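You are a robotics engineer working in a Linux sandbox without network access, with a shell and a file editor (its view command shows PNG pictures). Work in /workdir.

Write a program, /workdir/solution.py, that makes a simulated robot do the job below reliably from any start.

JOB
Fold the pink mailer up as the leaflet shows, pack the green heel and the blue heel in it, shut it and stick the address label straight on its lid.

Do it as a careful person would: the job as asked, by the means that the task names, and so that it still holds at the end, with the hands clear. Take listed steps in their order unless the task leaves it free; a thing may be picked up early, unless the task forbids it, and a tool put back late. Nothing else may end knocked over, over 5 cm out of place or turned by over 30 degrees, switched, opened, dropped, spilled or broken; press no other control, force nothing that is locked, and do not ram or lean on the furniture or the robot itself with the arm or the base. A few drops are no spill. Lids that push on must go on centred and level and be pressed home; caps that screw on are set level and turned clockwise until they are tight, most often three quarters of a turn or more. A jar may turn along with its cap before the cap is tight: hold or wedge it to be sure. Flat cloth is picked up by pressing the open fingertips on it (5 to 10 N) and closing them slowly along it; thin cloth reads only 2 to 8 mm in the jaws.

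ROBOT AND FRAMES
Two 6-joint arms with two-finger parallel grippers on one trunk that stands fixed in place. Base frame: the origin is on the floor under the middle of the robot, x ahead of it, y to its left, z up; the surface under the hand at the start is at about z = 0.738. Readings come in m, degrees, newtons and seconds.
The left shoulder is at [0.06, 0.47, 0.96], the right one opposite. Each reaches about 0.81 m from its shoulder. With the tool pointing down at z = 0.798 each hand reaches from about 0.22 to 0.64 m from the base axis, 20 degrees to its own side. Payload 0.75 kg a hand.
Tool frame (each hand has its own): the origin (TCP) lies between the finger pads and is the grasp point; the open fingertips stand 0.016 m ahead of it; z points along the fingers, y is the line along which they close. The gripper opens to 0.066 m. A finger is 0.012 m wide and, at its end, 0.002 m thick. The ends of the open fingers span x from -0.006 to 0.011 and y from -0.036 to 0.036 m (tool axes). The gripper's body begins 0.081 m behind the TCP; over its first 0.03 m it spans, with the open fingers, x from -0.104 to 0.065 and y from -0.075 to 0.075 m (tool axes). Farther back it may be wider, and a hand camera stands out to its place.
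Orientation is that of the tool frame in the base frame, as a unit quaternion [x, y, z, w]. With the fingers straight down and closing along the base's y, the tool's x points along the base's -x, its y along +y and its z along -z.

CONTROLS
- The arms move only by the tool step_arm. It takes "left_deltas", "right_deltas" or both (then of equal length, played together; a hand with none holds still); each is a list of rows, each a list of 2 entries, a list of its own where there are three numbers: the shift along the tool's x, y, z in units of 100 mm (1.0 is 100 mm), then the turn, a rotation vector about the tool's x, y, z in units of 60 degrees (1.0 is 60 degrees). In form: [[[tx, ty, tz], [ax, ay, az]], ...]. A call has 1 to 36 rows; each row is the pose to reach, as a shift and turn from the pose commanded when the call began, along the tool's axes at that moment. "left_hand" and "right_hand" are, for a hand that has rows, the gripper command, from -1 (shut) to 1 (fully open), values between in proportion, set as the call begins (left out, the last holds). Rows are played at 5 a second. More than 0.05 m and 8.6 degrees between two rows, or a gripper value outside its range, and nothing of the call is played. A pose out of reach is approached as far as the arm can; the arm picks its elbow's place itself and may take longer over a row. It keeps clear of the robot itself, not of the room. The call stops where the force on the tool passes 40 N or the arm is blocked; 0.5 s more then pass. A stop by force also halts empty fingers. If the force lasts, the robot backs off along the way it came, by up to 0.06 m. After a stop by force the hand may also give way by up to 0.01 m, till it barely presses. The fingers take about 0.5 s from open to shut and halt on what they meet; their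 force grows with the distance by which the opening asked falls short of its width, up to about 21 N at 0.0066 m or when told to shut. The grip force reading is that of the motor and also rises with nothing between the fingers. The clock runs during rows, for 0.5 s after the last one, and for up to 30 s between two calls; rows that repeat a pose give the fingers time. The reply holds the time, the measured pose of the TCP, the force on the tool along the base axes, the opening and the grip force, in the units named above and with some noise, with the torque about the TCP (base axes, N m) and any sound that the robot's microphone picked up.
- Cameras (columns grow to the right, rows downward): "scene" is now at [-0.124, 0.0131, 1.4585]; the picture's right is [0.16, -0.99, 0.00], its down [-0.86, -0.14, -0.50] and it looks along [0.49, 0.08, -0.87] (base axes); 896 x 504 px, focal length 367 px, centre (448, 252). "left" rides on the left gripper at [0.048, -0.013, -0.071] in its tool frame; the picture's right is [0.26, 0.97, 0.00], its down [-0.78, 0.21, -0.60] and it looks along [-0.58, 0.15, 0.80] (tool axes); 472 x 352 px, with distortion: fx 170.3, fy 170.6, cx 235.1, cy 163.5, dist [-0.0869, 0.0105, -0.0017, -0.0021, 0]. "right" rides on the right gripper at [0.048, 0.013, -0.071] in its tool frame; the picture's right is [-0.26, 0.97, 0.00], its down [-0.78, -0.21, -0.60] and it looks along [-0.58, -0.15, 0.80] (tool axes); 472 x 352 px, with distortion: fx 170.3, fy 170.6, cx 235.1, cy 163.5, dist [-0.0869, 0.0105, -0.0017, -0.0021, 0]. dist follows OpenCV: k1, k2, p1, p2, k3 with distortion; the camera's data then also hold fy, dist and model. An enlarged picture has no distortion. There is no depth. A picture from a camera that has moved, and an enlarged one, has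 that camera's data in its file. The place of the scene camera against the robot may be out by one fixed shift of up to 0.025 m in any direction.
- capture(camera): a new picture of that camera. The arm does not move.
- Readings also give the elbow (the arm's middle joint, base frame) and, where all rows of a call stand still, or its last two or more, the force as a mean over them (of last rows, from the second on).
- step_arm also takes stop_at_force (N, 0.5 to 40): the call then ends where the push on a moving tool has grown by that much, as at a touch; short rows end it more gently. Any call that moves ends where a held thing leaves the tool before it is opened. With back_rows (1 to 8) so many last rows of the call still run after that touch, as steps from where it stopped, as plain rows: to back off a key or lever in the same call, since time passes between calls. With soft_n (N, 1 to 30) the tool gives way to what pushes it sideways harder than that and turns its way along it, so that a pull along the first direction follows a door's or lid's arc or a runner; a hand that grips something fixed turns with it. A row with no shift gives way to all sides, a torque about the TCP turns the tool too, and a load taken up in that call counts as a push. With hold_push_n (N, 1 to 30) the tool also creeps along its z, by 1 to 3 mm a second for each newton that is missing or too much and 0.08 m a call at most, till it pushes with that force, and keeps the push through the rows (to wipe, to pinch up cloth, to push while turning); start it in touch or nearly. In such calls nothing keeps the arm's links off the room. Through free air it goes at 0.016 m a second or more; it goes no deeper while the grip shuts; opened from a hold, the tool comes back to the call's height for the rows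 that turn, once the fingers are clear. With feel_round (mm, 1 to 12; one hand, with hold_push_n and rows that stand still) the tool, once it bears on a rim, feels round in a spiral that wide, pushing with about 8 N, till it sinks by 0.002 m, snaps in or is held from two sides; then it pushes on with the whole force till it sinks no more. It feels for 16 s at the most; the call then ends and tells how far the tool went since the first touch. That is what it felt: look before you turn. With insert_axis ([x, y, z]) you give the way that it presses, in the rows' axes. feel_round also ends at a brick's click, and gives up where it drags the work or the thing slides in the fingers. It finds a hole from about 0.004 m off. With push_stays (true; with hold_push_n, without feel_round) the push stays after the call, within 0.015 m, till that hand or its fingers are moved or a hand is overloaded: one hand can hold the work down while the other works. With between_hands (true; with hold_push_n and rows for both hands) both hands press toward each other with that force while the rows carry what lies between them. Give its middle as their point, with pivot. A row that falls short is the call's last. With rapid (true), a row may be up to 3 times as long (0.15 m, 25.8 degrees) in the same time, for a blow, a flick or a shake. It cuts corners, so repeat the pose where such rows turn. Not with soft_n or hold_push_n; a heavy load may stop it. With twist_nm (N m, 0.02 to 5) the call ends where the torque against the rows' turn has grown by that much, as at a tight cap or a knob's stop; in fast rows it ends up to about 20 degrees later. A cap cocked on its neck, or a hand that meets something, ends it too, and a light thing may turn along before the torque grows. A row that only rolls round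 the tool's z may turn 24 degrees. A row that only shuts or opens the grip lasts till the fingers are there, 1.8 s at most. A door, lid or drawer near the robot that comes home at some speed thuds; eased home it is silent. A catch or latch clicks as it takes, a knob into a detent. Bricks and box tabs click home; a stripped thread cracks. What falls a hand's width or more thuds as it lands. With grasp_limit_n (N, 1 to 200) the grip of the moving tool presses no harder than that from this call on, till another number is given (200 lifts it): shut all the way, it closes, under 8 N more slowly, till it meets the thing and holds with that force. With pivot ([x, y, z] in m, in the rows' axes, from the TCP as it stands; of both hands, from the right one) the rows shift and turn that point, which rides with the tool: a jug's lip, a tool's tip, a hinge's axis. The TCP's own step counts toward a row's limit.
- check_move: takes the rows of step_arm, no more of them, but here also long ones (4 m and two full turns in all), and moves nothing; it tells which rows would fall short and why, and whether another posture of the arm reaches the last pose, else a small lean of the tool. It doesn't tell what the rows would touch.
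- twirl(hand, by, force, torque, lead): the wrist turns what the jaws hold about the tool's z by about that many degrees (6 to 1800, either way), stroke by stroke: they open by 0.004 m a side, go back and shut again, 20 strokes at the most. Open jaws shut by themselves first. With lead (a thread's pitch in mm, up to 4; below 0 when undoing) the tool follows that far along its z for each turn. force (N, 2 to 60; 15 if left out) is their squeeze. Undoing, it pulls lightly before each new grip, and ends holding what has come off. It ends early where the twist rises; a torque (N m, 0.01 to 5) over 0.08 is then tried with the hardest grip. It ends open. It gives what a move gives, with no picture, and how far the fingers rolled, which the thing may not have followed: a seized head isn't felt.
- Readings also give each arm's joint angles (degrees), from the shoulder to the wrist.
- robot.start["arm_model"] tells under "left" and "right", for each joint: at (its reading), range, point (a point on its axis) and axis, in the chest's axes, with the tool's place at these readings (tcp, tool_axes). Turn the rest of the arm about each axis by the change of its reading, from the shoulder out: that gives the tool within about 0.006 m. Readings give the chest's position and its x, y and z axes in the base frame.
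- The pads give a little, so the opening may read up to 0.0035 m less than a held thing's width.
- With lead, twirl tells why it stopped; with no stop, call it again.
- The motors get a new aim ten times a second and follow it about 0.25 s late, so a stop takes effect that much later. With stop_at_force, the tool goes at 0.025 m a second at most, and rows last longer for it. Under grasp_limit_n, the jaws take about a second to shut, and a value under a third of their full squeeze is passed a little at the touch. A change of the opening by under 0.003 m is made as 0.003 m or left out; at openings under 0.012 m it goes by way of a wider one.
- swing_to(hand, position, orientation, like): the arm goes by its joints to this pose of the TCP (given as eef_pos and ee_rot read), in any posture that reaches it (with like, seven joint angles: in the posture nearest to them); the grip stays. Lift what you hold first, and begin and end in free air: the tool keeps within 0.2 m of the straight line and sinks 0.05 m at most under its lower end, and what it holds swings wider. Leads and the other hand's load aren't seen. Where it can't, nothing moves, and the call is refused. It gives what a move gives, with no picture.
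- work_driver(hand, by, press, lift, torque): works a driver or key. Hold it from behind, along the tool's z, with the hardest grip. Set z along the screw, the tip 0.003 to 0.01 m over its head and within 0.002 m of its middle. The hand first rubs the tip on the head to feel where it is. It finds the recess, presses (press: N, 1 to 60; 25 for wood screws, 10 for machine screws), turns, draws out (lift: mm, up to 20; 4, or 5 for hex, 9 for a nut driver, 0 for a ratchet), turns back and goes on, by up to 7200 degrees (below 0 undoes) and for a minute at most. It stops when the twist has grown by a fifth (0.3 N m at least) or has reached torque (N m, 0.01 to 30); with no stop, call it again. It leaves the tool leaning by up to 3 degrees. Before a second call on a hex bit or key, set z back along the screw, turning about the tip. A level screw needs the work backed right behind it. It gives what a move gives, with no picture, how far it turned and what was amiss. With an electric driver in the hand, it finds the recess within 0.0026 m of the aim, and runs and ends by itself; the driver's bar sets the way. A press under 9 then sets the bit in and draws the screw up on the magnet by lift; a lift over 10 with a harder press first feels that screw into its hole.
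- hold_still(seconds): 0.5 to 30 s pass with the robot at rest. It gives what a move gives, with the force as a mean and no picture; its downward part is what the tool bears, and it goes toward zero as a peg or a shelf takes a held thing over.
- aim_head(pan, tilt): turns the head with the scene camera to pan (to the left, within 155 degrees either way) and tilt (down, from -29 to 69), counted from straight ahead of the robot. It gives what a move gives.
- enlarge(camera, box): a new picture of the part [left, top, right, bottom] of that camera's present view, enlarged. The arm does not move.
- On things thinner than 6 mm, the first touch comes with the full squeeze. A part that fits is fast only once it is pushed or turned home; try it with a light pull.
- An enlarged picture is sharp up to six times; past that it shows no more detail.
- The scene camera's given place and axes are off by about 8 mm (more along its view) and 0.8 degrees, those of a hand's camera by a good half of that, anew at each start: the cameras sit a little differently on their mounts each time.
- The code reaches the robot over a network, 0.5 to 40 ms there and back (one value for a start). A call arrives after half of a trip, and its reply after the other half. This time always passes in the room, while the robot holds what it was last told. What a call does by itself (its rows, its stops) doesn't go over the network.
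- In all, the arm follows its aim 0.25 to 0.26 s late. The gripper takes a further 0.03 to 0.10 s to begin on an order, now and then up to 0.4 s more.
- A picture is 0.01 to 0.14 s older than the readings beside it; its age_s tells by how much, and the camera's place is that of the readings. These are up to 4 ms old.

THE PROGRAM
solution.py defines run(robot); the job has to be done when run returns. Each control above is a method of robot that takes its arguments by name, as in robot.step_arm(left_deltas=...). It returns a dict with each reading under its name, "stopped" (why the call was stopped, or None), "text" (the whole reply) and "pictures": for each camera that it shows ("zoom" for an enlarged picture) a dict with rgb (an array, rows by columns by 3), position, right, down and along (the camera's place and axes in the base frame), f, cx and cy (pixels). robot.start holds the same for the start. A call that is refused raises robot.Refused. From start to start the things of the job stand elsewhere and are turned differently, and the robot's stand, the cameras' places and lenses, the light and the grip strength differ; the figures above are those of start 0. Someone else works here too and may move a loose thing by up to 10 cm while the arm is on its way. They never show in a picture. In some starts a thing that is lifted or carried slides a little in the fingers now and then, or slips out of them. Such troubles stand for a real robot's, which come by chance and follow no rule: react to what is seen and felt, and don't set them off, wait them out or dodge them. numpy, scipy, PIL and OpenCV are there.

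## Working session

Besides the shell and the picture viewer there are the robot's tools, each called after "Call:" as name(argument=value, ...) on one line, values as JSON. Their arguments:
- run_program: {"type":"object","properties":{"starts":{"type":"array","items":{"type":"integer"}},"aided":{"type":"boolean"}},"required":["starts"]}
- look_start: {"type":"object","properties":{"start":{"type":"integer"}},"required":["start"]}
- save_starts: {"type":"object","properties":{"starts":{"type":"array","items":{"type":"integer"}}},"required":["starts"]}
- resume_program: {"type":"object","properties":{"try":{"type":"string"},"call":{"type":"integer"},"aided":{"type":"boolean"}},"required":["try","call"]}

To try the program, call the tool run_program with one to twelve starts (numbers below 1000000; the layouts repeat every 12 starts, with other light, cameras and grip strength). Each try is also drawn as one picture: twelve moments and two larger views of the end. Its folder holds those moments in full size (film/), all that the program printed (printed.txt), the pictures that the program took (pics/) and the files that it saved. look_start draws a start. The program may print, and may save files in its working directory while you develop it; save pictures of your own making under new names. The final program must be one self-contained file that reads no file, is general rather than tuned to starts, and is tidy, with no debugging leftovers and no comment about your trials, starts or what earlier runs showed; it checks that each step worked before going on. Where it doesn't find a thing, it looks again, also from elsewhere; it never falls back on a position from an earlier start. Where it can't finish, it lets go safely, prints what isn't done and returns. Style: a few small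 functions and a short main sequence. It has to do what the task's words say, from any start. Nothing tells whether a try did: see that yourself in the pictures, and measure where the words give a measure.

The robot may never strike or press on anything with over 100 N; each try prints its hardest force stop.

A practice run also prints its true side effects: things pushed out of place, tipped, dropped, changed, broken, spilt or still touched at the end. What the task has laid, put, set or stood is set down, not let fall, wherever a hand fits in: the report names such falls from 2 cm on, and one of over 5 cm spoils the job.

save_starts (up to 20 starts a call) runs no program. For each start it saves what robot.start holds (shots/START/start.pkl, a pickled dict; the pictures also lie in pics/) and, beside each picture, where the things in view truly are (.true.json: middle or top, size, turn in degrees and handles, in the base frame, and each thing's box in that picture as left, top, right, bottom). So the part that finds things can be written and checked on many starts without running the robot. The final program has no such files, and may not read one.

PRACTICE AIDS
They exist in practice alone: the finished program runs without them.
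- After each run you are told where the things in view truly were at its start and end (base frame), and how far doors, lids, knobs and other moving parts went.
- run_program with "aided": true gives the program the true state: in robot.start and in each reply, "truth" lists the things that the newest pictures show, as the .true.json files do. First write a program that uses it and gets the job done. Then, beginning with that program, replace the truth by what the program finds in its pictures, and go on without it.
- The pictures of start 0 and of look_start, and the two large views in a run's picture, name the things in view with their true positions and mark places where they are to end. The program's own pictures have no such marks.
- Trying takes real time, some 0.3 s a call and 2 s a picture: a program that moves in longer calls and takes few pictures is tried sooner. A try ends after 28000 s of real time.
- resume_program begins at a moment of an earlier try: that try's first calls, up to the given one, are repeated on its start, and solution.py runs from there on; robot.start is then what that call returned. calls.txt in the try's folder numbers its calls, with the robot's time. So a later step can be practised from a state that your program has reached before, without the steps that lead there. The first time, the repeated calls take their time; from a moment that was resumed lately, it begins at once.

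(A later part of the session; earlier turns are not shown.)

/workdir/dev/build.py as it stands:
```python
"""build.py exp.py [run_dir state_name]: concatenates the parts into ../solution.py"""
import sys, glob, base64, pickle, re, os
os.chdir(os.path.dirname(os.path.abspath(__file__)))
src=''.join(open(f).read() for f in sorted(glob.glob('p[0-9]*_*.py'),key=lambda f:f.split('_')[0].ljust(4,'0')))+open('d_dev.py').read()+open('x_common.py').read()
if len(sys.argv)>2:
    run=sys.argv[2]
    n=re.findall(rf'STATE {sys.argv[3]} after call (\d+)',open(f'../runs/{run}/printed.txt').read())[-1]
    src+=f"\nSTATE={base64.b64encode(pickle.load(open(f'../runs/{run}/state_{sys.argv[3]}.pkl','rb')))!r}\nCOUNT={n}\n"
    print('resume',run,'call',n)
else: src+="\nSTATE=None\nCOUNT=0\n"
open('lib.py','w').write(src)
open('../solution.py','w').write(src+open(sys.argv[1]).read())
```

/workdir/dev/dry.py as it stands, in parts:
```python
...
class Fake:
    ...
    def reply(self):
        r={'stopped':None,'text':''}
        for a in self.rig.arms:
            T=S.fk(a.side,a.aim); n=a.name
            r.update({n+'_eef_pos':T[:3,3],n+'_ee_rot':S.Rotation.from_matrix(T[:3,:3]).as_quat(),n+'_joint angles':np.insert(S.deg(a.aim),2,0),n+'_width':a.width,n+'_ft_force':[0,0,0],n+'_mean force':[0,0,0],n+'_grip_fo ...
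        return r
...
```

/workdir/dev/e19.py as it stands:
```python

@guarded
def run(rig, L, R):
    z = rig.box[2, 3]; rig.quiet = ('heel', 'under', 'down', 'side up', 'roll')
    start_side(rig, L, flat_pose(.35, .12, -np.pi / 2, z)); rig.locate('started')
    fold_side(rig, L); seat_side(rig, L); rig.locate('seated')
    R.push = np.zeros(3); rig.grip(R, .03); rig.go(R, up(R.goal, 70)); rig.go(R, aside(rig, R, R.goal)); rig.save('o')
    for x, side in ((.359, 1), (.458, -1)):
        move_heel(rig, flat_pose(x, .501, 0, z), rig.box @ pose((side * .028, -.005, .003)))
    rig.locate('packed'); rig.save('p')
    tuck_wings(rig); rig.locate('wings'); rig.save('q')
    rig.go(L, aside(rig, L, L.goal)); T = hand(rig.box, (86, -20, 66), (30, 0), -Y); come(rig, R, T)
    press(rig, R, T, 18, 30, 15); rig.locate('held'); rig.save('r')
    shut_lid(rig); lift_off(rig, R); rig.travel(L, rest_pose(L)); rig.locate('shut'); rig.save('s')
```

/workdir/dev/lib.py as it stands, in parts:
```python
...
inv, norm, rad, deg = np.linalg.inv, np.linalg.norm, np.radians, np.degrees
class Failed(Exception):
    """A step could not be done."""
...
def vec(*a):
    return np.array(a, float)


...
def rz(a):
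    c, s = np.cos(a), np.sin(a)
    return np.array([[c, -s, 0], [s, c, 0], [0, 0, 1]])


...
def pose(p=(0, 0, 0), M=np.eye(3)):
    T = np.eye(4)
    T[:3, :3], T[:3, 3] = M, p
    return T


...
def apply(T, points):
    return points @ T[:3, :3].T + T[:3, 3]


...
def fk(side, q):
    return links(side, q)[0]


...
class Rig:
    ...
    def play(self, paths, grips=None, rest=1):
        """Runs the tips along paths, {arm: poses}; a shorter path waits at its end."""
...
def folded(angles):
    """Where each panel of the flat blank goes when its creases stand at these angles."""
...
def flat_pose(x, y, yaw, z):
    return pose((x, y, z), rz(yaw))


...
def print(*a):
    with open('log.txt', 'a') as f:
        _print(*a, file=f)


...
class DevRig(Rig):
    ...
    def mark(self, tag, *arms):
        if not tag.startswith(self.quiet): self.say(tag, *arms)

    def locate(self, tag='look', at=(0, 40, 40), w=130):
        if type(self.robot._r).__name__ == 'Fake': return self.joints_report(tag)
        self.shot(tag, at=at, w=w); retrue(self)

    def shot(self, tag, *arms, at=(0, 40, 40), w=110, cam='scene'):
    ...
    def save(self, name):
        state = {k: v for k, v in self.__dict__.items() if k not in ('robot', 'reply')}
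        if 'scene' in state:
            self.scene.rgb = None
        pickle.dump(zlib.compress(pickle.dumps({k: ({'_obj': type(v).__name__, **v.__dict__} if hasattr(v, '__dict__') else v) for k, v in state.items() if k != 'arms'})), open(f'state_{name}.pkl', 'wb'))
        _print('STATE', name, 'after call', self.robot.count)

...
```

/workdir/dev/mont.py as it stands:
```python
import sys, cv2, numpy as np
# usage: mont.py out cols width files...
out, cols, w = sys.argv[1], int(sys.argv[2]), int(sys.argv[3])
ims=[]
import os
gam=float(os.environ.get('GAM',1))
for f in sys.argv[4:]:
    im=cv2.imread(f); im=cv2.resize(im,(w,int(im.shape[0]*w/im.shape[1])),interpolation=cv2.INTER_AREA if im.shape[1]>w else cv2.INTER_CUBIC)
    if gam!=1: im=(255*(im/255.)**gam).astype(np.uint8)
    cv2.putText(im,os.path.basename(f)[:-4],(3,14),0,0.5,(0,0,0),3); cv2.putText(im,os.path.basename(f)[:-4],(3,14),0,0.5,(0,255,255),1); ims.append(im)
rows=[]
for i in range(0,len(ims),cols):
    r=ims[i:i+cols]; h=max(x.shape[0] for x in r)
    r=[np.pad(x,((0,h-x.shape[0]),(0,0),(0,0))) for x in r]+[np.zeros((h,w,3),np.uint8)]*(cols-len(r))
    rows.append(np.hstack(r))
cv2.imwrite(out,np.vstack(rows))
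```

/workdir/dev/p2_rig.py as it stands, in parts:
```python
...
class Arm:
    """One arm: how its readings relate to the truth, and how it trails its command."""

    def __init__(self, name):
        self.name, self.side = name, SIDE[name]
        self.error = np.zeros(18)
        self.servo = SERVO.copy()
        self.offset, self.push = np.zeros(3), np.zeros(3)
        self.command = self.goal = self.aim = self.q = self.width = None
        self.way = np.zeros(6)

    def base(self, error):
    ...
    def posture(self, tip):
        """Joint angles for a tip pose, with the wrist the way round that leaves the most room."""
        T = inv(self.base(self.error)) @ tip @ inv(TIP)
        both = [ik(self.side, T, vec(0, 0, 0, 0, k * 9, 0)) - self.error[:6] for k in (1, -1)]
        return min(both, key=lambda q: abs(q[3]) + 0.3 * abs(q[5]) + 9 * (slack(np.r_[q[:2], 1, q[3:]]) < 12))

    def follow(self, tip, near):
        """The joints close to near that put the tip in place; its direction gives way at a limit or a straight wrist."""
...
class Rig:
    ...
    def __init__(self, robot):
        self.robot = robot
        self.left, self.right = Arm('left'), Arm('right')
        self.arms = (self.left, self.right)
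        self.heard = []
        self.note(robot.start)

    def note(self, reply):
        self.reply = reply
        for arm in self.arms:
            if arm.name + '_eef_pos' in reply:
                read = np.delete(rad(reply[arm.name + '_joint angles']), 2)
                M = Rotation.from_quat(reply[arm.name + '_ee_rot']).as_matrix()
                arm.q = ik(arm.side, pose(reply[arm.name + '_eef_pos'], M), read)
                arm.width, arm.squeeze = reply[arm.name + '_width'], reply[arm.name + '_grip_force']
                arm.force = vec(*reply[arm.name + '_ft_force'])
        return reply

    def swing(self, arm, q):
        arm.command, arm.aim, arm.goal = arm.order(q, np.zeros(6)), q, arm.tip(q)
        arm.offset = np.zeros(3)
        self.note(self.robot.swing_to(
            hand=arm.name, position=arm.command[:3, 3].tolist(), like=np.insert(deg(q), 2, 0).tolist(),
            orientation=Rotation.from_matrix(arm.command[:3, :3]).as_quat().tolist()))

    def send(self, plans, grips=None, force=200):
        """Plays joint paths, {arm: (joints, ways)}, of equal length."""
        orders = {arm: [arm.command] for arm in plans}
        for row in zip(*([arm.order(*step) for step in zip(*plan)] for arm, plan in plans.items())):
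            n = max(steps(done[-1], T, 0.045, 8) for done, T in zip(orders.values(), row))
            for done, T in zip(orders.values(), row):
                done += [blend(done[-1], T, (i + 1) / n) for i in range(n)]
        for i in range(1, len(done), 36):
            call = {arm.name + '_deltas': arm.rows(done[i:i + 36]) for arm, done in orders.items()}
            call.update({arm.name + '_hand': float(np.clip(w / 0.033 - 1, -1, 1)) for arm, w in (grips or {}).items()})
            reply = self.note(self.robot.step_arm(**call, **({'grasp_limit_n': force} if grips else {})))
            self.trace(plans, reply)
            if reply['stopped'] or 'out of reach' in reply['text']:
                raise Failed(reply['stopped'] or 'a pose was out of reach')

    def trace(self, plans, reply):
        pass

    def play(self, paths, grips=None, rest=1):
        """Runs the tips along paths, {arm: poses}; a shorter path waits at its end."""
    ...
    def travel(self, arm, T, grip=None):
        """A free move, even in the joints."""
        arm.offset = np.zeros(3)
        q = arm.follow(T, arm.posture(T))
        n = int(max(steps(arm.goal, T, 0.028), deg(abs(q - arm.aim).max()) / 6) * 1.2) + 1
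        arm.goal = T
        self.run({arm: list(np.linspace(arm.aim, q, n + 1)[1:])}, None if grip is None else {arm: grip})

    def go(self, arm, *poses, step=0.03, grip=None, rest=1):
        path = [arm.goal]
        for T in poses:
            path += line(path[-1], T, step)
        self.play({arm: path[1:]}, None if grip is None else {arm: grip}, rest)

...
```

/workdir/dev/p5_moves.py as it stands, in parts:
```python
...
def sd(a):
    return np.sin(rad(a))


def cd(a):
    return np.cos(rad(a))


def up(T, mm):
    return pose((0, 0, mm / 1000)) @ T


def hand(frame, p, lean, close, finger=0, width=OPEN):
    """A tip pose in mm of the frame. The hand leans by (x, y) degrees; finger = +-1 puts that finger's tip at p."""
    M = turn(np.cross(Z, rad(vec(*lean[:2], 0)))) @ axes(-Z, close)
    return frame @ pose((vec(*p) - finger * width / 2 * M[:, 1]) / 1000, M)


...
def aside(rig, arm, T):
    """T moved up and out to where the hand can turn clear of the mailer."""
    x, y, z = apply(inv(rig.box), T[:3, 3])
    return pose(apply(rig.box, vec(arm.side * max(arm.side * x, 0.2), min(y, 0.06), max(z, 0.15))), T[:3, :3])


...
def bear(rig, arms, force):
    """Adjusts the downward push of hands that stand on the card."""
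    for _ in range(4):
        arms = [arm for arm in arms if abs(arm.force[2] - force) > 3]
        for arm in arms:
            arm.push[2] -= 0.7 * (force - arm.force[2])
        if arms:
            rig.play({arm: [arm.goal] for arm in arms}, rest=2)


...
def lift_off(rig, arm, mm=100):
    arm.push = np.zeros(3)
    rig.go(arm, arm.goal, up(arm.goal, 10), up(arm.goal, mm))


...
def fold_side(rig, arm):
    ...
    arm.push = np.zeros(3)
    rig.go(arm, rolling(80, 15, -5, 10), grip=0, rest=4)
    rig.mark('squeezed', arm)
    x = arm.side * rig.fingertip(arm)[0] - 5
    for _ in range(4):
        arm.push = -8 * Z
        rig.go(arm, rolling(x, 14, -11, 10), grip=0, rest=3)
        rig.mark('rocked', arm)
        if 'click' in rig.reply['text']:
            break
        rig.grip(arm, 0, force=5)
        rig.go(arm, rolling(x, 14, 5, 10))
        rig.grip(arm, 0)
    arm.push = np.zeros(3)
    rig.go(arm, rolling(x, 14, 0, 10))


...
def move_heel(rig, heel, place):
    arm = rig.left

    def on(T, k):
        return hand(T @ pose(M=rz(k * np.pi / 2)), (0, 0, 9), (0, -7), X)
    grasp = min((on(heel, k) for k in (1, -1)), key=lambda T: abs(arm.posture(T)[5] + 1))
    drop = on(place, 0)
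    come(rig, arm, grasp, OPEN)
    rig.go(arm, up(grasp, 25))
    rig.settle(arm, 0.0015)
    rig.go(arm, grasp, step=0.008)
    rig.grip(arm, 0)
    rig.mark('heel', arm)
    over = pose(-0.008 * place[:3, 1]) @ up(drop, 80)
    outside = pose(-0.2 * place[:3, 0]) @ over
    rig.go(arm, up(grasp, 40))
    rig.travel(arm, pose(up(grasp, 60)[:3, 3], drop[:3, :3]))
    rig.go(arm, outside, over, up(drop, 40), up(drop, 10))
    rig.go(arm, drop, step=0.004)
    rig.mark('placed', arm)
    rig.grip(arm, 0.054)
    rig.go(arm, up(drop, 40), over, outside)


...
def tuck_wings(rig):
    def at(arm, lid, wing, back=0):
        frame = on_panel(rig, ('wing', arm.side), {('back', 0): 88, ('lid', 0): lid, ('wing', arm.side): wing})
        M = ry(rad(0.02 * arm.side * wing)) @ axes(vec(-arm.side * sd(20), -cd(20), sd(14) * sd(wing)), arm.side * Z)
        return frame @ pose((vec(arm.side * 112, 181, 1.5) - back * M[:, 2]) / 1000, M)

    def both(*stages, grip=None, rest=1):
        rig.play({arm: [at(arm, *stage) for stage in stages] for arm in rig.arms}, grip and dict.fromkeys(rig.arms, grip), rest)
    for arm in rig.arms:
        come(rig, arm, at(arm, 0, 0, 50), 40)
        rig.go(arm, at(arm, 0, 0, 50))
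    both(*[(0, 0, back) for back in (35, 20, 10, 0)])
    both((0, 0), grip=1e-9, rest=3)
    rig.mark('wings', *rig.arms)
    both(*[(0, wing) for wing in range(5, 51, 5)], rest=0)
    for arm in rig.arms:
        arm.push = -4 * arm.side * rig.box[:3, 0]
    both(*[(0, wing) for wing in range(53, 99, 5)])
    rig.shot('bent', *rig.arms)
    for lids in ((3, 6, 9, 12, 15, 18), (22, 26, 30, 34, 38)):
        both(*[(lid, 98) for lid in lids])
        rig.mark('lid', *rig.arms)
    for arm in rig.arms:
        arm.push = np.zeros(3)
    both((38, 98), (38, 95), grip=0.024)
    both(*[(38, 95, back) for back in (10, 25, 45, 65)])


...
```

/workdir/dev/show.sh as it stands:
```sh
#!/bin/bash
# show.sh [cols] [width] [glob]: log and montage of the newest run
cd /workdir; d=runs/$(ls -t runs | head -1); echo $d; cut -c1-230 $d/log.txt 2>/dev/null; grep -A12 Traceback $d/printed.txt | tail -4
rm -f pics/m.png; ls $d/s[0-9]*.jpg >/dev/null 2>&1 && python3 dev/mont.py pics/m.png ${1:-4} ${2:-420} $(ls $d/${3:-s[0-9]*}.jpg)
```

```bash
cd /workdir/dev
python3 - <<'EOF'
s=open('p2_rig.py').read()
s=s.replace("        self.heard = []\n","        self.clicks = 0\n")
s=s.replace("        self.reply = reply\n        for arm","        self.reply = reply\n        self.clicks += reply['text'].count('click')\n        for arm")
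s=s.replace("""            if reply['stopped'] or 'out of reach' in reply['text']:
                raise Failed(reply['stopped'] or 'a pose was out of reach')
""","""            if reply['stopped'] or 'out of reach' in reply['text']:
                for arm in self.arms:
                    arm.command, arm.adrift = fk(arm.side, arm.q), True
                if 'left the tool' not in reply['text']:
                    raise Failed(reply['stopped'] or 'a pose was out of reach')
                return self.send({arm: ([arm.aim] * 2, [arm.way] * 2) for arm in self.arms})
""")
s=s.replace("        arm.offset = np.zeros(3)\n        self.note(self.robot.swing_to","        arm.offset, arm.adrift = np.zeros(3), False\n        self.note(self.robot.swing_to")
s=s.replace("""        arm.offset = np.zeros(3)
        q = arm.follow(T, arm.posture(T))""","""        arm.offset = np.zeros(3)
        if arm.adrift:
            self.swing(arm, arm.aim)
        q = arm.follow(T, arm.posture(T))""")
s=s.replace("    \"\"\"One arm: how its readings relate to the truth, and how it trails its command.\"\"\"\n","    \"\"\"One arm: how its readings relate to the truth, and how it trails its command.\"\"\"\n    adrift = False\n")
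open('p2_rig.py','w').write(s)
s=open('p5_moves.py').read()
s=s.replace("    for _ in range(4):\n        arm.push = -8 * Z","    clicks = rig.clicks\n    for _ in range(4):\n        arm.push = -8 * Z").replace("if 'click' in rig.reply['text']:","if rig.clicks > clicks:")
s=s.replace("outside = pose(-0.2 * place[:3, 0]) @ over","outside = pose(aside(rig, arm, over)[:3, 3] - 0.06 * Z, rz(rad(25)) @ over[:3, :3])")
s=s.replace("""    rig.travel(arm, pose(up(grasp, 60)[:3, 3], drop[:3, :3]))
    rig.go(arm, outside, over,""","""    rig.travel(arm, outside)
    rig.go(arm, over,""")
open('p5_moves.py','w').write(s)
EOF
python3 build.py e19.py 050_start3 n && python3 dry.py 12 2>&1 | tail -9 | grep -v STATE
```

```text
resume 050_start3 call 325
# held r q3>85 |q4|<80 q5 34..54 q6 -61..141 q2<37
# shut l q3>90 |q4|<105 q5 41..83 q6 105..171 q2<27
# shut r q3>80 |q4|<30 q5 34..47 q6 -52..-43 q2<37
dry ok, s 225.6
```

Call:
resume_program(try="050_start3", call=325, aided=true)

```text
start 3: the program ran to its end; ended at 749 s after 102 calls; force stops 0; side effects: none; picture: runs/055_start3/film.png
truly, at the start (base frame, m): pink mailer middle [0.337, 0.037, 0.745], turned -104.0 degrees; green heel middle [0.36, 0.385, 0.753], turned -7.0 degrees; pink mailer inside top [0.341, 0.036, 0.747], turned -104.0 degrees; blue heel middle [0.531, 0.244, 0.753], turned 15.0 degrees; address label middle [0.428, -0.192, 0.819], turned -121.0 degrees; pink mailer right outer wall middle [0.308, -0.078, 0.745], turned to -0.0 degrees (shut 90.0, open 0.0); pink mailer right back ear middle [0.391, -0.089, 0.745], turned to 0.0 degrees (shut 90.0, open 0.0); pink mailer right wall top middle [0.3, -0.111, 0.745], turned to 0.0 degrees (shut 90.0, open 0.0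); pink mailer back wall middle [0.419, 0.016, 0.745], turned to -0.0 degrees (shut 90.0, open 0.0); pink mailer right inner wall middle [0.292, -0.143, 0.745], turned to 0.0 degrees (shut 90.0, open 0.0); pink mailer right front ear middle [0.23, -0.048, 0.745], turned to -0.0 degrees (shut 90.0, open 0.0); pink mailer right lid wing middle [0.476, -0.101, 0.745], turned to 0.0 degrees (shut 90.0, open 0.0); pink mailer front wall middle [0.256, 0.058, 0.745], turned to 0.0 degrees (shut 90.0, open 0.0); pink mailer lid middle [0.5, -0.004, 0.745], turned to -0.0 degrees (shut 90.0, open 0.0); label feeder middle [0.469, -0.217, 0.781], turned -121.0 degrees; pink mailer left back ear middle [0.445, 0.122, 0.745], turned to 0.0 degrees (shut 90.0, open 0.0)
truly, at the end (base frame, m): pink mailer middle [0.397, 0.155, 0.745], turned -93.0 degrees; green heel middle [0.376, 0.125, 0.756], turned 176.0 degrees; pink mailer inside top [0.401, 0.155, 0.747], turned -93.0 degrees; blue heel middle [0.379, 0.184, 0.756], turned -179.0 degrees; address label middle [0.428, -0.192, 0.819], turned -121.0 degrees; pink mailer right lid wing middle [0.417, 0.063, 0.854], turned to 52.1 degrees (shut 90.0, open 0.0); pink mailer tuck flap middle [0.401, 0.155, 0.914], turned to 65.0 degrees (shut 90.0, open 0.0); pink mailer right wall top middle [0.392, 0.07, 0.806], turned to 89.2 degrees (shut 90.0, open 0.0); pink mailer right front ear middle [0.362, 0.072, 0.774], turned to 89.5 degrees (shut 90.0, open 0.0); pink mailer right outer wall middle [0.392, 0.067, 0.776], turned to 89.5 degrees (shut 90.0, open 0.0); pink mailer right inner wall middle [0.393, 0.074, 0.776], turned to 90.1 degrees (shut 90.0, open 0.0); pink mailer lid middle [0.439, 0.153, 0.857], turned to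 12.8 degrees (shut 90.0, open 0.0); pink mailer front wall middle [0.343, 0.158, 0.775], turned to 89.9 degrees (shut 90.0, open 0.0); pink mailer back wall middle [0.451, 0.152, 0.776], turned to 90.2 degrees (shut 90.0, open 0.0); pink mailer left lid wing middle [0.427, 0.245, 0.854], turned to 50.8 degrees (shut 90.0, open 0.0); pink mailer left wall top middle [0.401, 0.24, 0.806], turned to 90.9 degrees (shut 90.0, open 0.0)
truly, parts that move: pink mailer right outer wall turns from 90 (shut) to 0 (open) degrees: -0 at the start, -0 to 90.3 on the way, 89.5 at the end; pink mailer right back ear turns from 90 (shut) to 0 (open) degrees: 0 at the start, 0 to 0 on the way, 0 at the end; pink mailer right wall top turns from 90 (shut) to 0 (open) degrees: 0 at the start, 0 to 90.4 on the way, 89.2 at the end; pink mailer back wall turns from 90 (shut) to 0 (open) degrees: -0 at the start, -0 to 90.6 on the way, 90.2 at the end; pink mailer right inner wall turns from 90 (shut) to 0 (open) degrees: 0 at the start, 0 to 90.9 on the way, 90.1 at the end; pink mailer right front ear turns from 90 (shut) to 0 (open) degrees: -0 at the start, -0 to 89.8 on the way, 89.5 at the end; pink mailer right lid wing turns from 90 (shut) to 0 (open) degrees: 0 at the start, 0 to 94.5 on the way, 52.1 at the end; pink mailer front wall turns from 90 (shut) to 0 (open) degrees: 0 at the start, 0 to 89.9 on the way, 89.9 at the end
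STATE o after call 353
STATE p after call 378
STATE q after call 394
STATE r after call 410
STATE s after call 427
```

```bash
cd /workdir && dev/show.sh 3 520 's0[4-9]*' 2>&1 | tail -n +4 | head -40
```

```text
squeezed | l (-89,-15,15) m(-4,0,-1) F(-9,-6,3) w8.7 g31.7 | lt72 li108 | off -4.4 -1.0 -0.5
   ! heard: click, click
rocked | l (-90,-14,17) m(-1,1,2) F(-12,-6,11) w11.3 g31.8 | lt80 li101 | off -4.0 0.0 -0.8 t1
seat | l (-88,-33,64) m(-1,-3,0) F(-1,-2,21) w0.0 g23.2 |  | off -3.9 -0.8 -0.4
seated |  | off -3.9 -0.8 -0.4
placed | l (27,-4,12) m(-1,1,0) F(2,1,2) w45.1 g32.1 |  | off 0.1 -0.0 -0.1
placed | l (-29,-4,11) m(-1,1,-1) F(2,0,3) w45.1 g31.7 |  | off 0.1 -0.0 -0.1
packed |  | off -1.1 -0.3 -0.3
wings | l (-113,59,127) m(-1,1,-1) F(-1,2,5) w1.8 g32.5 | r (110,60,130) m(-2,2,2) F(8,-7,0) w1.8 g31.8 | T17 | off 0.7 1.0 0.7
bent | l (-72,25,131) m(0,1,1) F(-8,-5,2) w4.6 g31.5 | r (74,30,133) m(2,6,4) F(14,-4,2) w4.4 g31.7 | L-2 T17 lw94 rw94 | off -0.6 -5.7 -0.3 t4
lid | l (-74,7,119) m(-2,3,2) F(-5,0,7) w4.1 g32.1 | r (72,7,123) m(0,2,7) F(1,1,-1) w4.6 g31.6 | L11 T17 lw97 rw94 | off -3.3 -1.7 -1.5
lid | l (-74,-8,98) m(-2,3,2) F(-4,-1,7) w4.1 g31.8 | r (71,-9,103) m(-1,2,8) F(5,-1,9) w4.6 g32.1 | L32 lw96 rw94 | off -3.0 1.0 -1.2 t1
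wings | T16 lw53 rw52 | off -13.7 -4.8 -6.1
held | lw53 rw52 | off -21.2 7.0 3.4
tuck | l (2,-26,151) m(2,2,6) F(-5,-6,6) w46.0 g0.1 | L23 T84 lw52 rw52 | off 0.9 1.2 0.3
tuck | l (1,-5,113) m(1,1,2) F(-3,-6,3) w46.0 g0.1 | L21 T123 lw51 rw52 | off 0.5 37.5 -0.2
tuck | l (0,-14,95) m(0,1,-1) F(4,4,0) w46.0 g0.1 | L11 T65 lw51 | off 0.4 43.2 0.3
tuck | l (0,-22,80) m(0,0,0) F(1,2,2) w46.0 g0.1 | L11 T65 | off 0.4 43.0 0.4
tucked | l (0,-22,80) m(0,0,0) F(1,2,2) w46.0 g0.1 | L11 T65 | off 0.4 43.0 0.4
free | l (0,-22,130) m(0,1,0) F(-2,0,-3) w60.0 g0.0 | L11 T65 lw51 rw52 | off 0.4 43.2 0.3
shut | l (-2,-36,82) m(-2,-1,-3) F(1,1,3) w9.2 g0.0 | L12 T73 | off 0.4 43.0 0.4
shut | l (-1,-36,67) m(-1,-1,-3) F(1,0,4) w9.2 g0.1 | L13 T93 | off 0.4 43.0 0.4
shut | l (-1,-36,60) m(-1,-1,-2) F(1,0,4) w9.2 g0.0 | L14 T103 | off 0.4 43.0 0.4
shut | L13 T65 lw51 rw52 | off 0.4 43.3 0.2
```

View /workdir/pics/m.png

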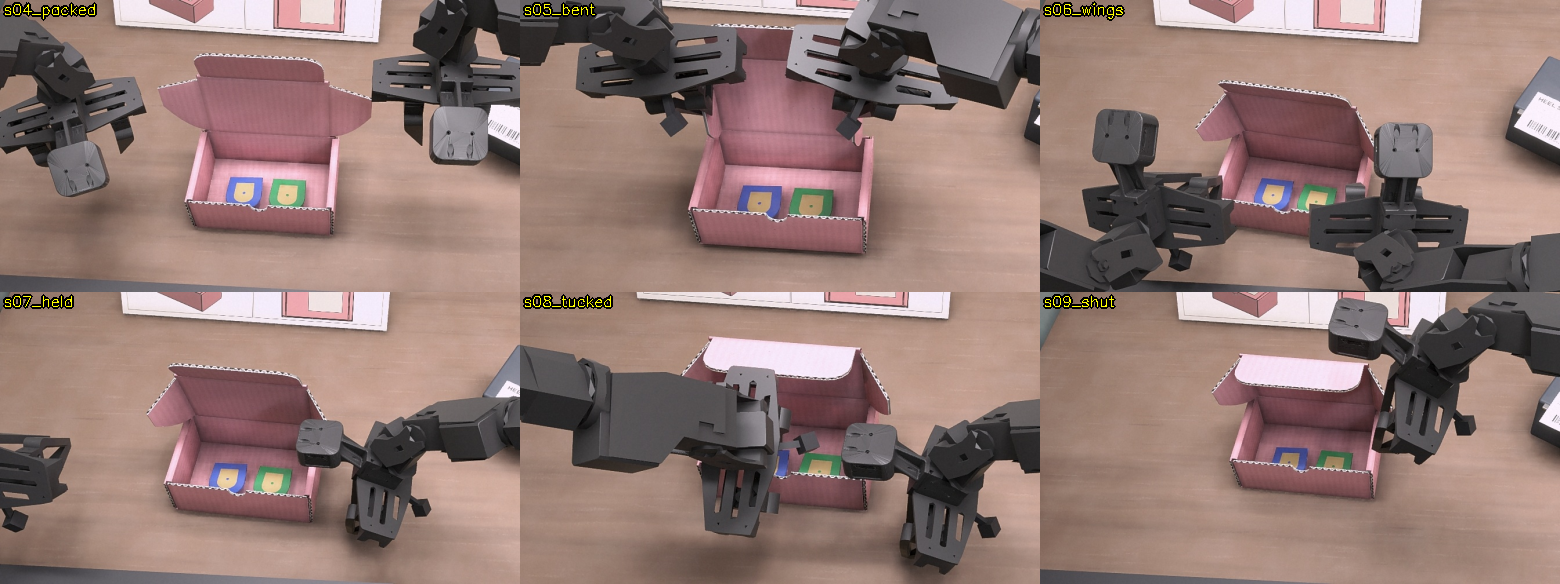

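```bash
cd /workdir/dev
python3 - <<'EOF'
s=open('p5_moves.py').read()
a=s.index("    for arm in rig.arms:\n        arm.push = np.zeros(3)\n    both((38")
s=s[:a]+'''    left, right = rig.arms
    left.push, right.push = -3 * Z, np.zeros(3)
    rig.play({left: [at(left, 38, 92, 0, 4)], right: [at(right, 38, 95, back) for back in (0, 0, 10, 25, 45, 65)]}, {right: 0.024})
    rig.mark('right free', left)
    over = on_lid(rig, 15, 80)
    rig.go(right, aside(rig, right, right.goal), aside(rig, right, over), over, grip=0)
    rig.go(right, on_lid(rig, 25), on_lid(rig, 38), step=0.006)
    rig.mark('on lid', *rig.arms)
    left.push = np.zeros(3)
    rig.play({left: [at(left, 38, 95, back, 4) for back in (0, 0, 10, 25, 45, 65)]}, {left: 0.024})
    rig.mark('left free', right)


def on_lid(rig, lid, along=55):
    return hand(rig.box, (15, 56 + along * sd(lid) + 6 * cd(lid), 64.5 + along * cd(lid)), (25, 0), -X)


def shut_lid(rig):
    left, right = rig.arms

    def at(lid, tuck, z=0):
        p = apply(folded({('back', 0): 89, ('lid', 0): lid, ('tuck', 0): tuck})['tuck', 0], vec(-15, np.interp(tuck, (30, 100), (264, 255)), -4))
        return hand(rig.box, p + z * Z, (-25, np.interp(lid + tuck, (90, 170), (0, -22))), -X)
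    rig.go(right, on_lid(rig, 44), step=0.004)
    over = at(40, 5, 25)
    rig.go(left, aside(rig, left, left.goal), aside(rig, left, over), over, grip=0)
    for tucks in (range(15, 76, 6), range(80, 115, 5)):
        rig.play({left: [at(44, tuck) for tuck in tucks]})
        rig.mark('tuck', *rig.arms)
    for lids in (range(46, 57, 3), range(58, 69, 2)):
        rig.play({left: [at(lid, 112) for lid in lids], right: [on_lid(rig, lid + 3) for lid in lids]})
        rig.mark('tuck', *rig.arms)
    rig.shot('tucked')
    rig.go(left, pose(rig.box[:3, :3] @ vec(-0.02, -0.03, 0.02)) @ left.goal, aside(rig, left, left.goal))
    rig.mark('free', right)
    right.push = -6 * Z
    rig.go(right, on_lid(rig, 80), on_lid(rig, 91), step=0.003, rest=2)
    rig.mark('shut', right)
    lift_off(rig, right, 30)
    rig.mark('up', right)
    right.push = -8 * Z
    rig.go(right, on_lid(rig, 70, 95), on_lid(rig, 91, 95), step=0.006, rest=3)
    rig.mark('shut', right)
    lift_off(rig, right)
'''
s=s.replace("def at(arm, lid, wing, back=0):","def at(arm, lid, wing, back=0, lean=14):").replace("sd(14) * sd(wing)","sd(lean) * sd(wing)")
open('p5_moves.py','w').write(s)
EOF
cat > e21.py <<'EOF'

@guarded
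def run(rig, L, R):
    rig.quiet = ('wings',)
    tuck_wings(rig); rig.locate('wings'); rig.save('q')
    shut_lid(rig); rig.go(R, aside(rig, R, R.goal)); rig.locate('shut'); rig.save('s')
    lab = flat_pose(.428, -.192, rad(-121), .8195)
    rig.travel(R, hand(lab, (0, -110, 60), (0, -50), -X), grip=.066); rig.shot('label', cam='right')
    rig.go(R, hand(lab, (0, -90, 15), (0, -70), -X)); rig.shot('label', cam='right')
    print([t for t in rig.reply['truth'] if 'label' in t['name']])
EOF
python3 build.py e21.py 055_start3 p && python3 dry.py 12 2>&1 | tail -9 | grep -v STATE
```

```text
resume 055_start3 call 378
  File "/workdir/solution.py", line 880, in shut_lid
    rig.go(right, on_lid(rig, 70, 95), on_lid(rig, 91, 95), step=0.006, rest=3)
    ~~~~~~^^^^^^^^^^^^^^^^^^^^^^^^^^^^^^^^^^^^^^^^^^^^^^^^^^^^^^^^^^^^^^^^^^^^^
  File "/workdir/solution.py", line 296, in go
    self.play({arm: path[1:]}, None if grip is None else {arm: grip}, rest)
    ~~~~~~~~~^^^^^^^^^^^^^^^^^^^^^^^^^^^^^^^^^^^^^^^^^^^^^^^^^^^^^^^^^^^^^^
  File "/workdir/solution.py", line 267, in play
    raise Failed(f'the {arm.name} hand cannot reach {T[:3, 3].round(3)} {deg(q).round()}')
sol.Failed: the right hand cannot reach [0.5 0.1 0.8] [50. 67. 25. 17. 56. 50.]
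```

```bash
cd /workdir/dev && sed -i 's/(15, 56 + along \* sd(lid)/(15, 56 - along * sd(lid)/' p5_moves.py && python3 build.py e21.py 055_start3 p && python3 dry.py 12 2>&1 | tail -7 | grep -v STATE
```

```text
resume 055_start3 call 378
  File "/workdir/solution.py", line 1023, in run
    body(rig, *rig.arms)
    ~~~~^^^^^^^^^^^^^^^^
  File "/workdir/solution.py", line 1071, in run
    print([t for t in rig.reply['truth'] if 'label' in t['name']])
                      ~~~~~~~~~^^^^^^^^^
KeyError: 'truth'
```

Call:
resume_program(try="055_start3", call=378, aided=true)

```text
start 3: the program ran to its end; ended at 734 s after 36 calls; force stops 0; side effects: none; picture: runs/056_start3/film.png
truly, at the start (base frame, m): pink mailer middle [0.337, 0.037, 0.745], turned -104.0 degrees; green heel middle [0.36, 0.385, 0.753], turned -7.0 degrees; pink mailer inside top [0.341, 0.036, 0.747], turned -104.0 degrees; blue heel middle [0.531, 0.244, 0.753], turned 15.0 degrees; address label middle [0.428, -0.192, 0.819], turned -121.0 degrees; pink mailer right outer wall middle [0.308, -0.078, 0.745], turned to -0.0 degrees (shut 90.0, open 0.0); pink mailer right back ear middle [0.391, -0.089, 0.745], turned to 0.0 degrees (shut 90.0, open 0.0); pink mailer right wall top middle [0.3, -0.111, 0.745], turned to 0.0 degrees (shut 90.0, open 0.0); pink mailer back wall middle [0.419, 0.016, 0.745], turned to -0.0 degrees (shut 90.0, open 0.0); pink mailer right inner wall middle [0.292, -0.143, 0.745], turned to 0.0 degrees (shut 90.0, open 0.0); pink mailer right front ear middle [0.23, -0.048, 0.745], turned to -0.0 degrees (shut 90.0, open 0.0); pink mailer right lid wing middle [0.476, -0.101, 0.745], turned to 0.0 degrees (shut 90.0, open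 0.0); pink mailer front wall middle [0.256, 0.058, 0.745], turned to 0.0 degrees (shut 90.0, open 0.0); pink mailer lid middle [0.5, -0.004, 0.745], turned to -0.0 degrees (shut 90.0, open 0.0); label feeder middle [0.469, -0.217, 0.781], turned -121.0 degrees; pink mailer left back ear middle [0.445, 0.122, 0.745], turned to 0.0 degrees (shut 90.0, open 0.0)
truly, at the end (base frame, m): pink mailer middle [0.246, 0.138, 0.745], turned -102.0 degrees; green heel middle [0.235, 0.11, 0.756], turned 169.0 degrees; pink mailer inside top [0.25, 0.137, 0.747], turned -102.0 degrees; blue heel middle [0.241, 0.171, 0.756], turned 167.0 degrees; address label middle [0.428, -0.192, 0.819], turned -121.0 degrees; pink mailer left lid wing middle [0.285, 0.223, 0.852], turned to 50.8 degrees (shut 90.0, open 0.0); pink mailer left wall top middle [0.264, 0.221, 0.806], turned to 95.0 degrees (shut 90.0, open 0.0); label feeder middle [0.469, -0.217, 0.781], turned -121.0 degrees; pink mailer left outer wall middle [0.264, 0.224, 0.776], turned to 89.6 degrees (shut 90.0, open 0.0); pink mailer left back ear middle [0.293, 0.215, 0.774], turned to 89.5 degrees (shut 90.0, open 0.0); pink mailer left inner wall middle [0.263, 0.217, 0.776], turned to 84.5 degrees (shut 90.0, open 0.0); pink mailer left front ear middle [0.234, 0.227, 0.774], turned to 89.5 degrees (shut 90.0, open 0.0); pink mailer right lid wing middle [0.249, 0.042, 0.852], turned to 45.2 degrees (shut 90.0, open 0.0); pink mailer tuck flap middle [0.253, 0.136, 0.929], turned to 17.1 degrees (shut 90.0, open 0.0); pink mailer lid middle [0.283, 0.13, 0.856], turned to 16.1 degrees (shut 90.0, open 0.0); pink mailer right wall top middle [0.229, 0.054, 0.806], turned to 89.3 degrees (shut 90.0, open 0.0)
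truly, parts that move: pink mailer right outer wall turns from 90 (shut) to 0 (open) degrees: -0 at the start, -0 to 90.3 on the way, 89.5 at the end; pink mailer right back ear turns from 90 (shut) to 0 (open) degrees: 0 at the start, 0 to 0 on the way, 0 at the end; pink mailer right wall top turns from 90 (shut) to 0 (open) degrees: 0 at the start, 0 to 90.4 on the way, 89.3 at the end; pink mailer back wall turns from 90 (shut) to 0 (open) degrees: -0 at the start, -0 to 91.3 on the way, 91.2 at the end; pink mailer right inner wall turns from 90 (shut) to 0 (open) degrees: 0 at the start, 0 to 90.9 on the way, 90.1 at the end; pink mailer right front ear turns from 90 (shut) to 0 (open) degrees: -0 at the start, -0 to 89.8 on the way, 89.5 at the end; pink mailer right lid wing turns from 90 (shut) to 0 (open) degrees: 0 at the start, 0 to 95.3 on the way, 45.2 at the end; pink mailer front wall turns from 90 (shut) to 0 (open) degrees: 0 at the start, 0 to 89.9 on the way, 89.9 at the end
STATE q after call 396
STATE s after call 410
```

```bash
cd /workdir && dev/show.sh 3 520 's0[2-9]*' 2>&1 | head -40; tail -1 runs/$(ls -t runs | head -1)/log.txt | cut -c 1-900
```

```text
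runs/056_start3
bent | l (-72,26,131) m(0,2,2) F(-9,-6,2) w4.6 g32.5 | r (74,31,134) m(2,7,4) F(13,-2,2) w4.4 g31.9 | L-2 T17 lw94 rw95 | off -0.6 -5.7 -0.3 t4
lid | l (-73,7,120) m(-1,2,3) F(-5,0,8) w4.4 g32.6 | r (72,7,124) m(0,3,7) F(0,1,5) w4.6 g31.7 | L12 T17 lw97 rw94 | off -3.0 -3.0 -1.2
lid | l (-74,-7,98) m(-2,4,3) F(-3,1,8) w4.1 g31.7 | r (72,-7,104) m(-1,4,8) F(6,-2,8) w4.6 g31.7 | L35 lw96 rw95 | off -2.0 -0.7 -0.8 t2
right free | l (-74,-11,96) m(2,0,1) F(-3,-1,6) w1.8 g31.9 | L33 T17 lw94 rw86 | off 1.8 -7.7 -7.5
on lid | l (-74,-11,96) m(2,0,1) F(-3,-1,5) w1.8 g32.3 | r (16,27,104) m(1,1,-4) F(-11,8,-1) w0.0 g24.9 | L33 T17 lw93 rw86 | off 1.9 -7.4 -6.9
left free | r (16,28,105) m(1,1,-3) F(-12,7,-1) w0.0 g24.7 | L18 T16 lw64 rw53 | off 7.1 -20.6 -8.1
wings | L18 T16 lw63 rw53 | off 7.1 -20.6 -8.1
tuck | l (-15,-52,127) m(0,1,1) F(2,3,0) w0.0 g25.0 | r (15,25,104) m(0,3,0) F(-9,5,-1) w0.0 g25.3 | L18 T20 lw54 rw53 | off 17.1 -24.7 -12.9
tuck | l (-15,-37,109) m(0,0,-1) F(1,1,3) w0.0 g25.0 | r (15,25,104) m(0,3,0) F(-9,4,-1) w0.0 g25.3 | L18 T20 lw54 rw53 | off 17.1 -24.7 -12.9
tuck | l (-16,-43,91) m(-1,1,-1) F(0,1,2) w0.0 g25.2 | r (16,17,96) m(1,5,3) F(-9,4,1) w0.0 g25.0 | L20 T20 lw53 rw53 | off 14.6 -32.5 -11.1
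tuck | l (-16,-47,68) m(-1,1,-1) F(-1,1,2) w0.0 g24.5 | r (15,12,86) m(0,6,4) F(-2,3,5) w0.0 g24.9 | L22 T22 lw52 rw53 | off 12.5 -40.8 -11.5
tucked | L22 T22 lw52 rw53 | off 12.5 -40.8 -11.5
free | r (14,9,85) m(-1,3,2) F(-1,2,4) w0.0 g25.3 | L22 T22 lw52 rw53 | off 12.3 -43.7 -11.5
shut | r (17,2,57) m(2,1,-7) F(-1,1,2) w0.0 g24.8 | L22 lt93 li86 lw51 rw50 | off 9.5 -64.6 -15.9
up | r (13,3,94) m(-2,2,0) F(-4,2,-2) w0.0 g25.1 | L16 T17 lt93 li86 lw51 rw50 | off 9.2 -65.7 -16.0
shut | r (13,-25,77) m(-2,14,14) F(-2,8,16) w0.0 g25.0 | L25 T32 lt95 li85 lw51 rw46 | off -2.6 -77.4 -7.3
shut | T17 lt95 li84 lw51 rw45 | off -7.7 -84.2 -2.7
label | L16 T17 lt95 li84 lw51 | off -0.0 0.0 -0.0
label | L16 T17 lt95 li84 lw51 | off -0.0 0.0 -0.0
[{'name': 'address label', 'centre': [0.428, -0.192, 0.819], 'size': [0.085, 0.07, 0.0], 'yaw': -121.0, 'tilt': 0, 'foot_top_z': [0.819, 0.82]}, {'name': 'label feeder', 'centre': [0.469, -0.217, 0.781], 'size': [0.12, 0.118, 0.07
[{'name': 'address label', 'centre': [0.428, -0.192, 0.819], 'size': [0.085, 0.07, 0.0], 'yaw': -121.0, 'tilt': 0, 'foot_top_z': [0.819, 0.82]}, {'name': 'label feeder', 'centre': [0.469, -0.217, 0.781], 'size': [0.12, 0.118, 0.075], 'yaw': -121.0, 'tilt': 0, 'foot_top_z': [0.744, 0.819]}]
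```

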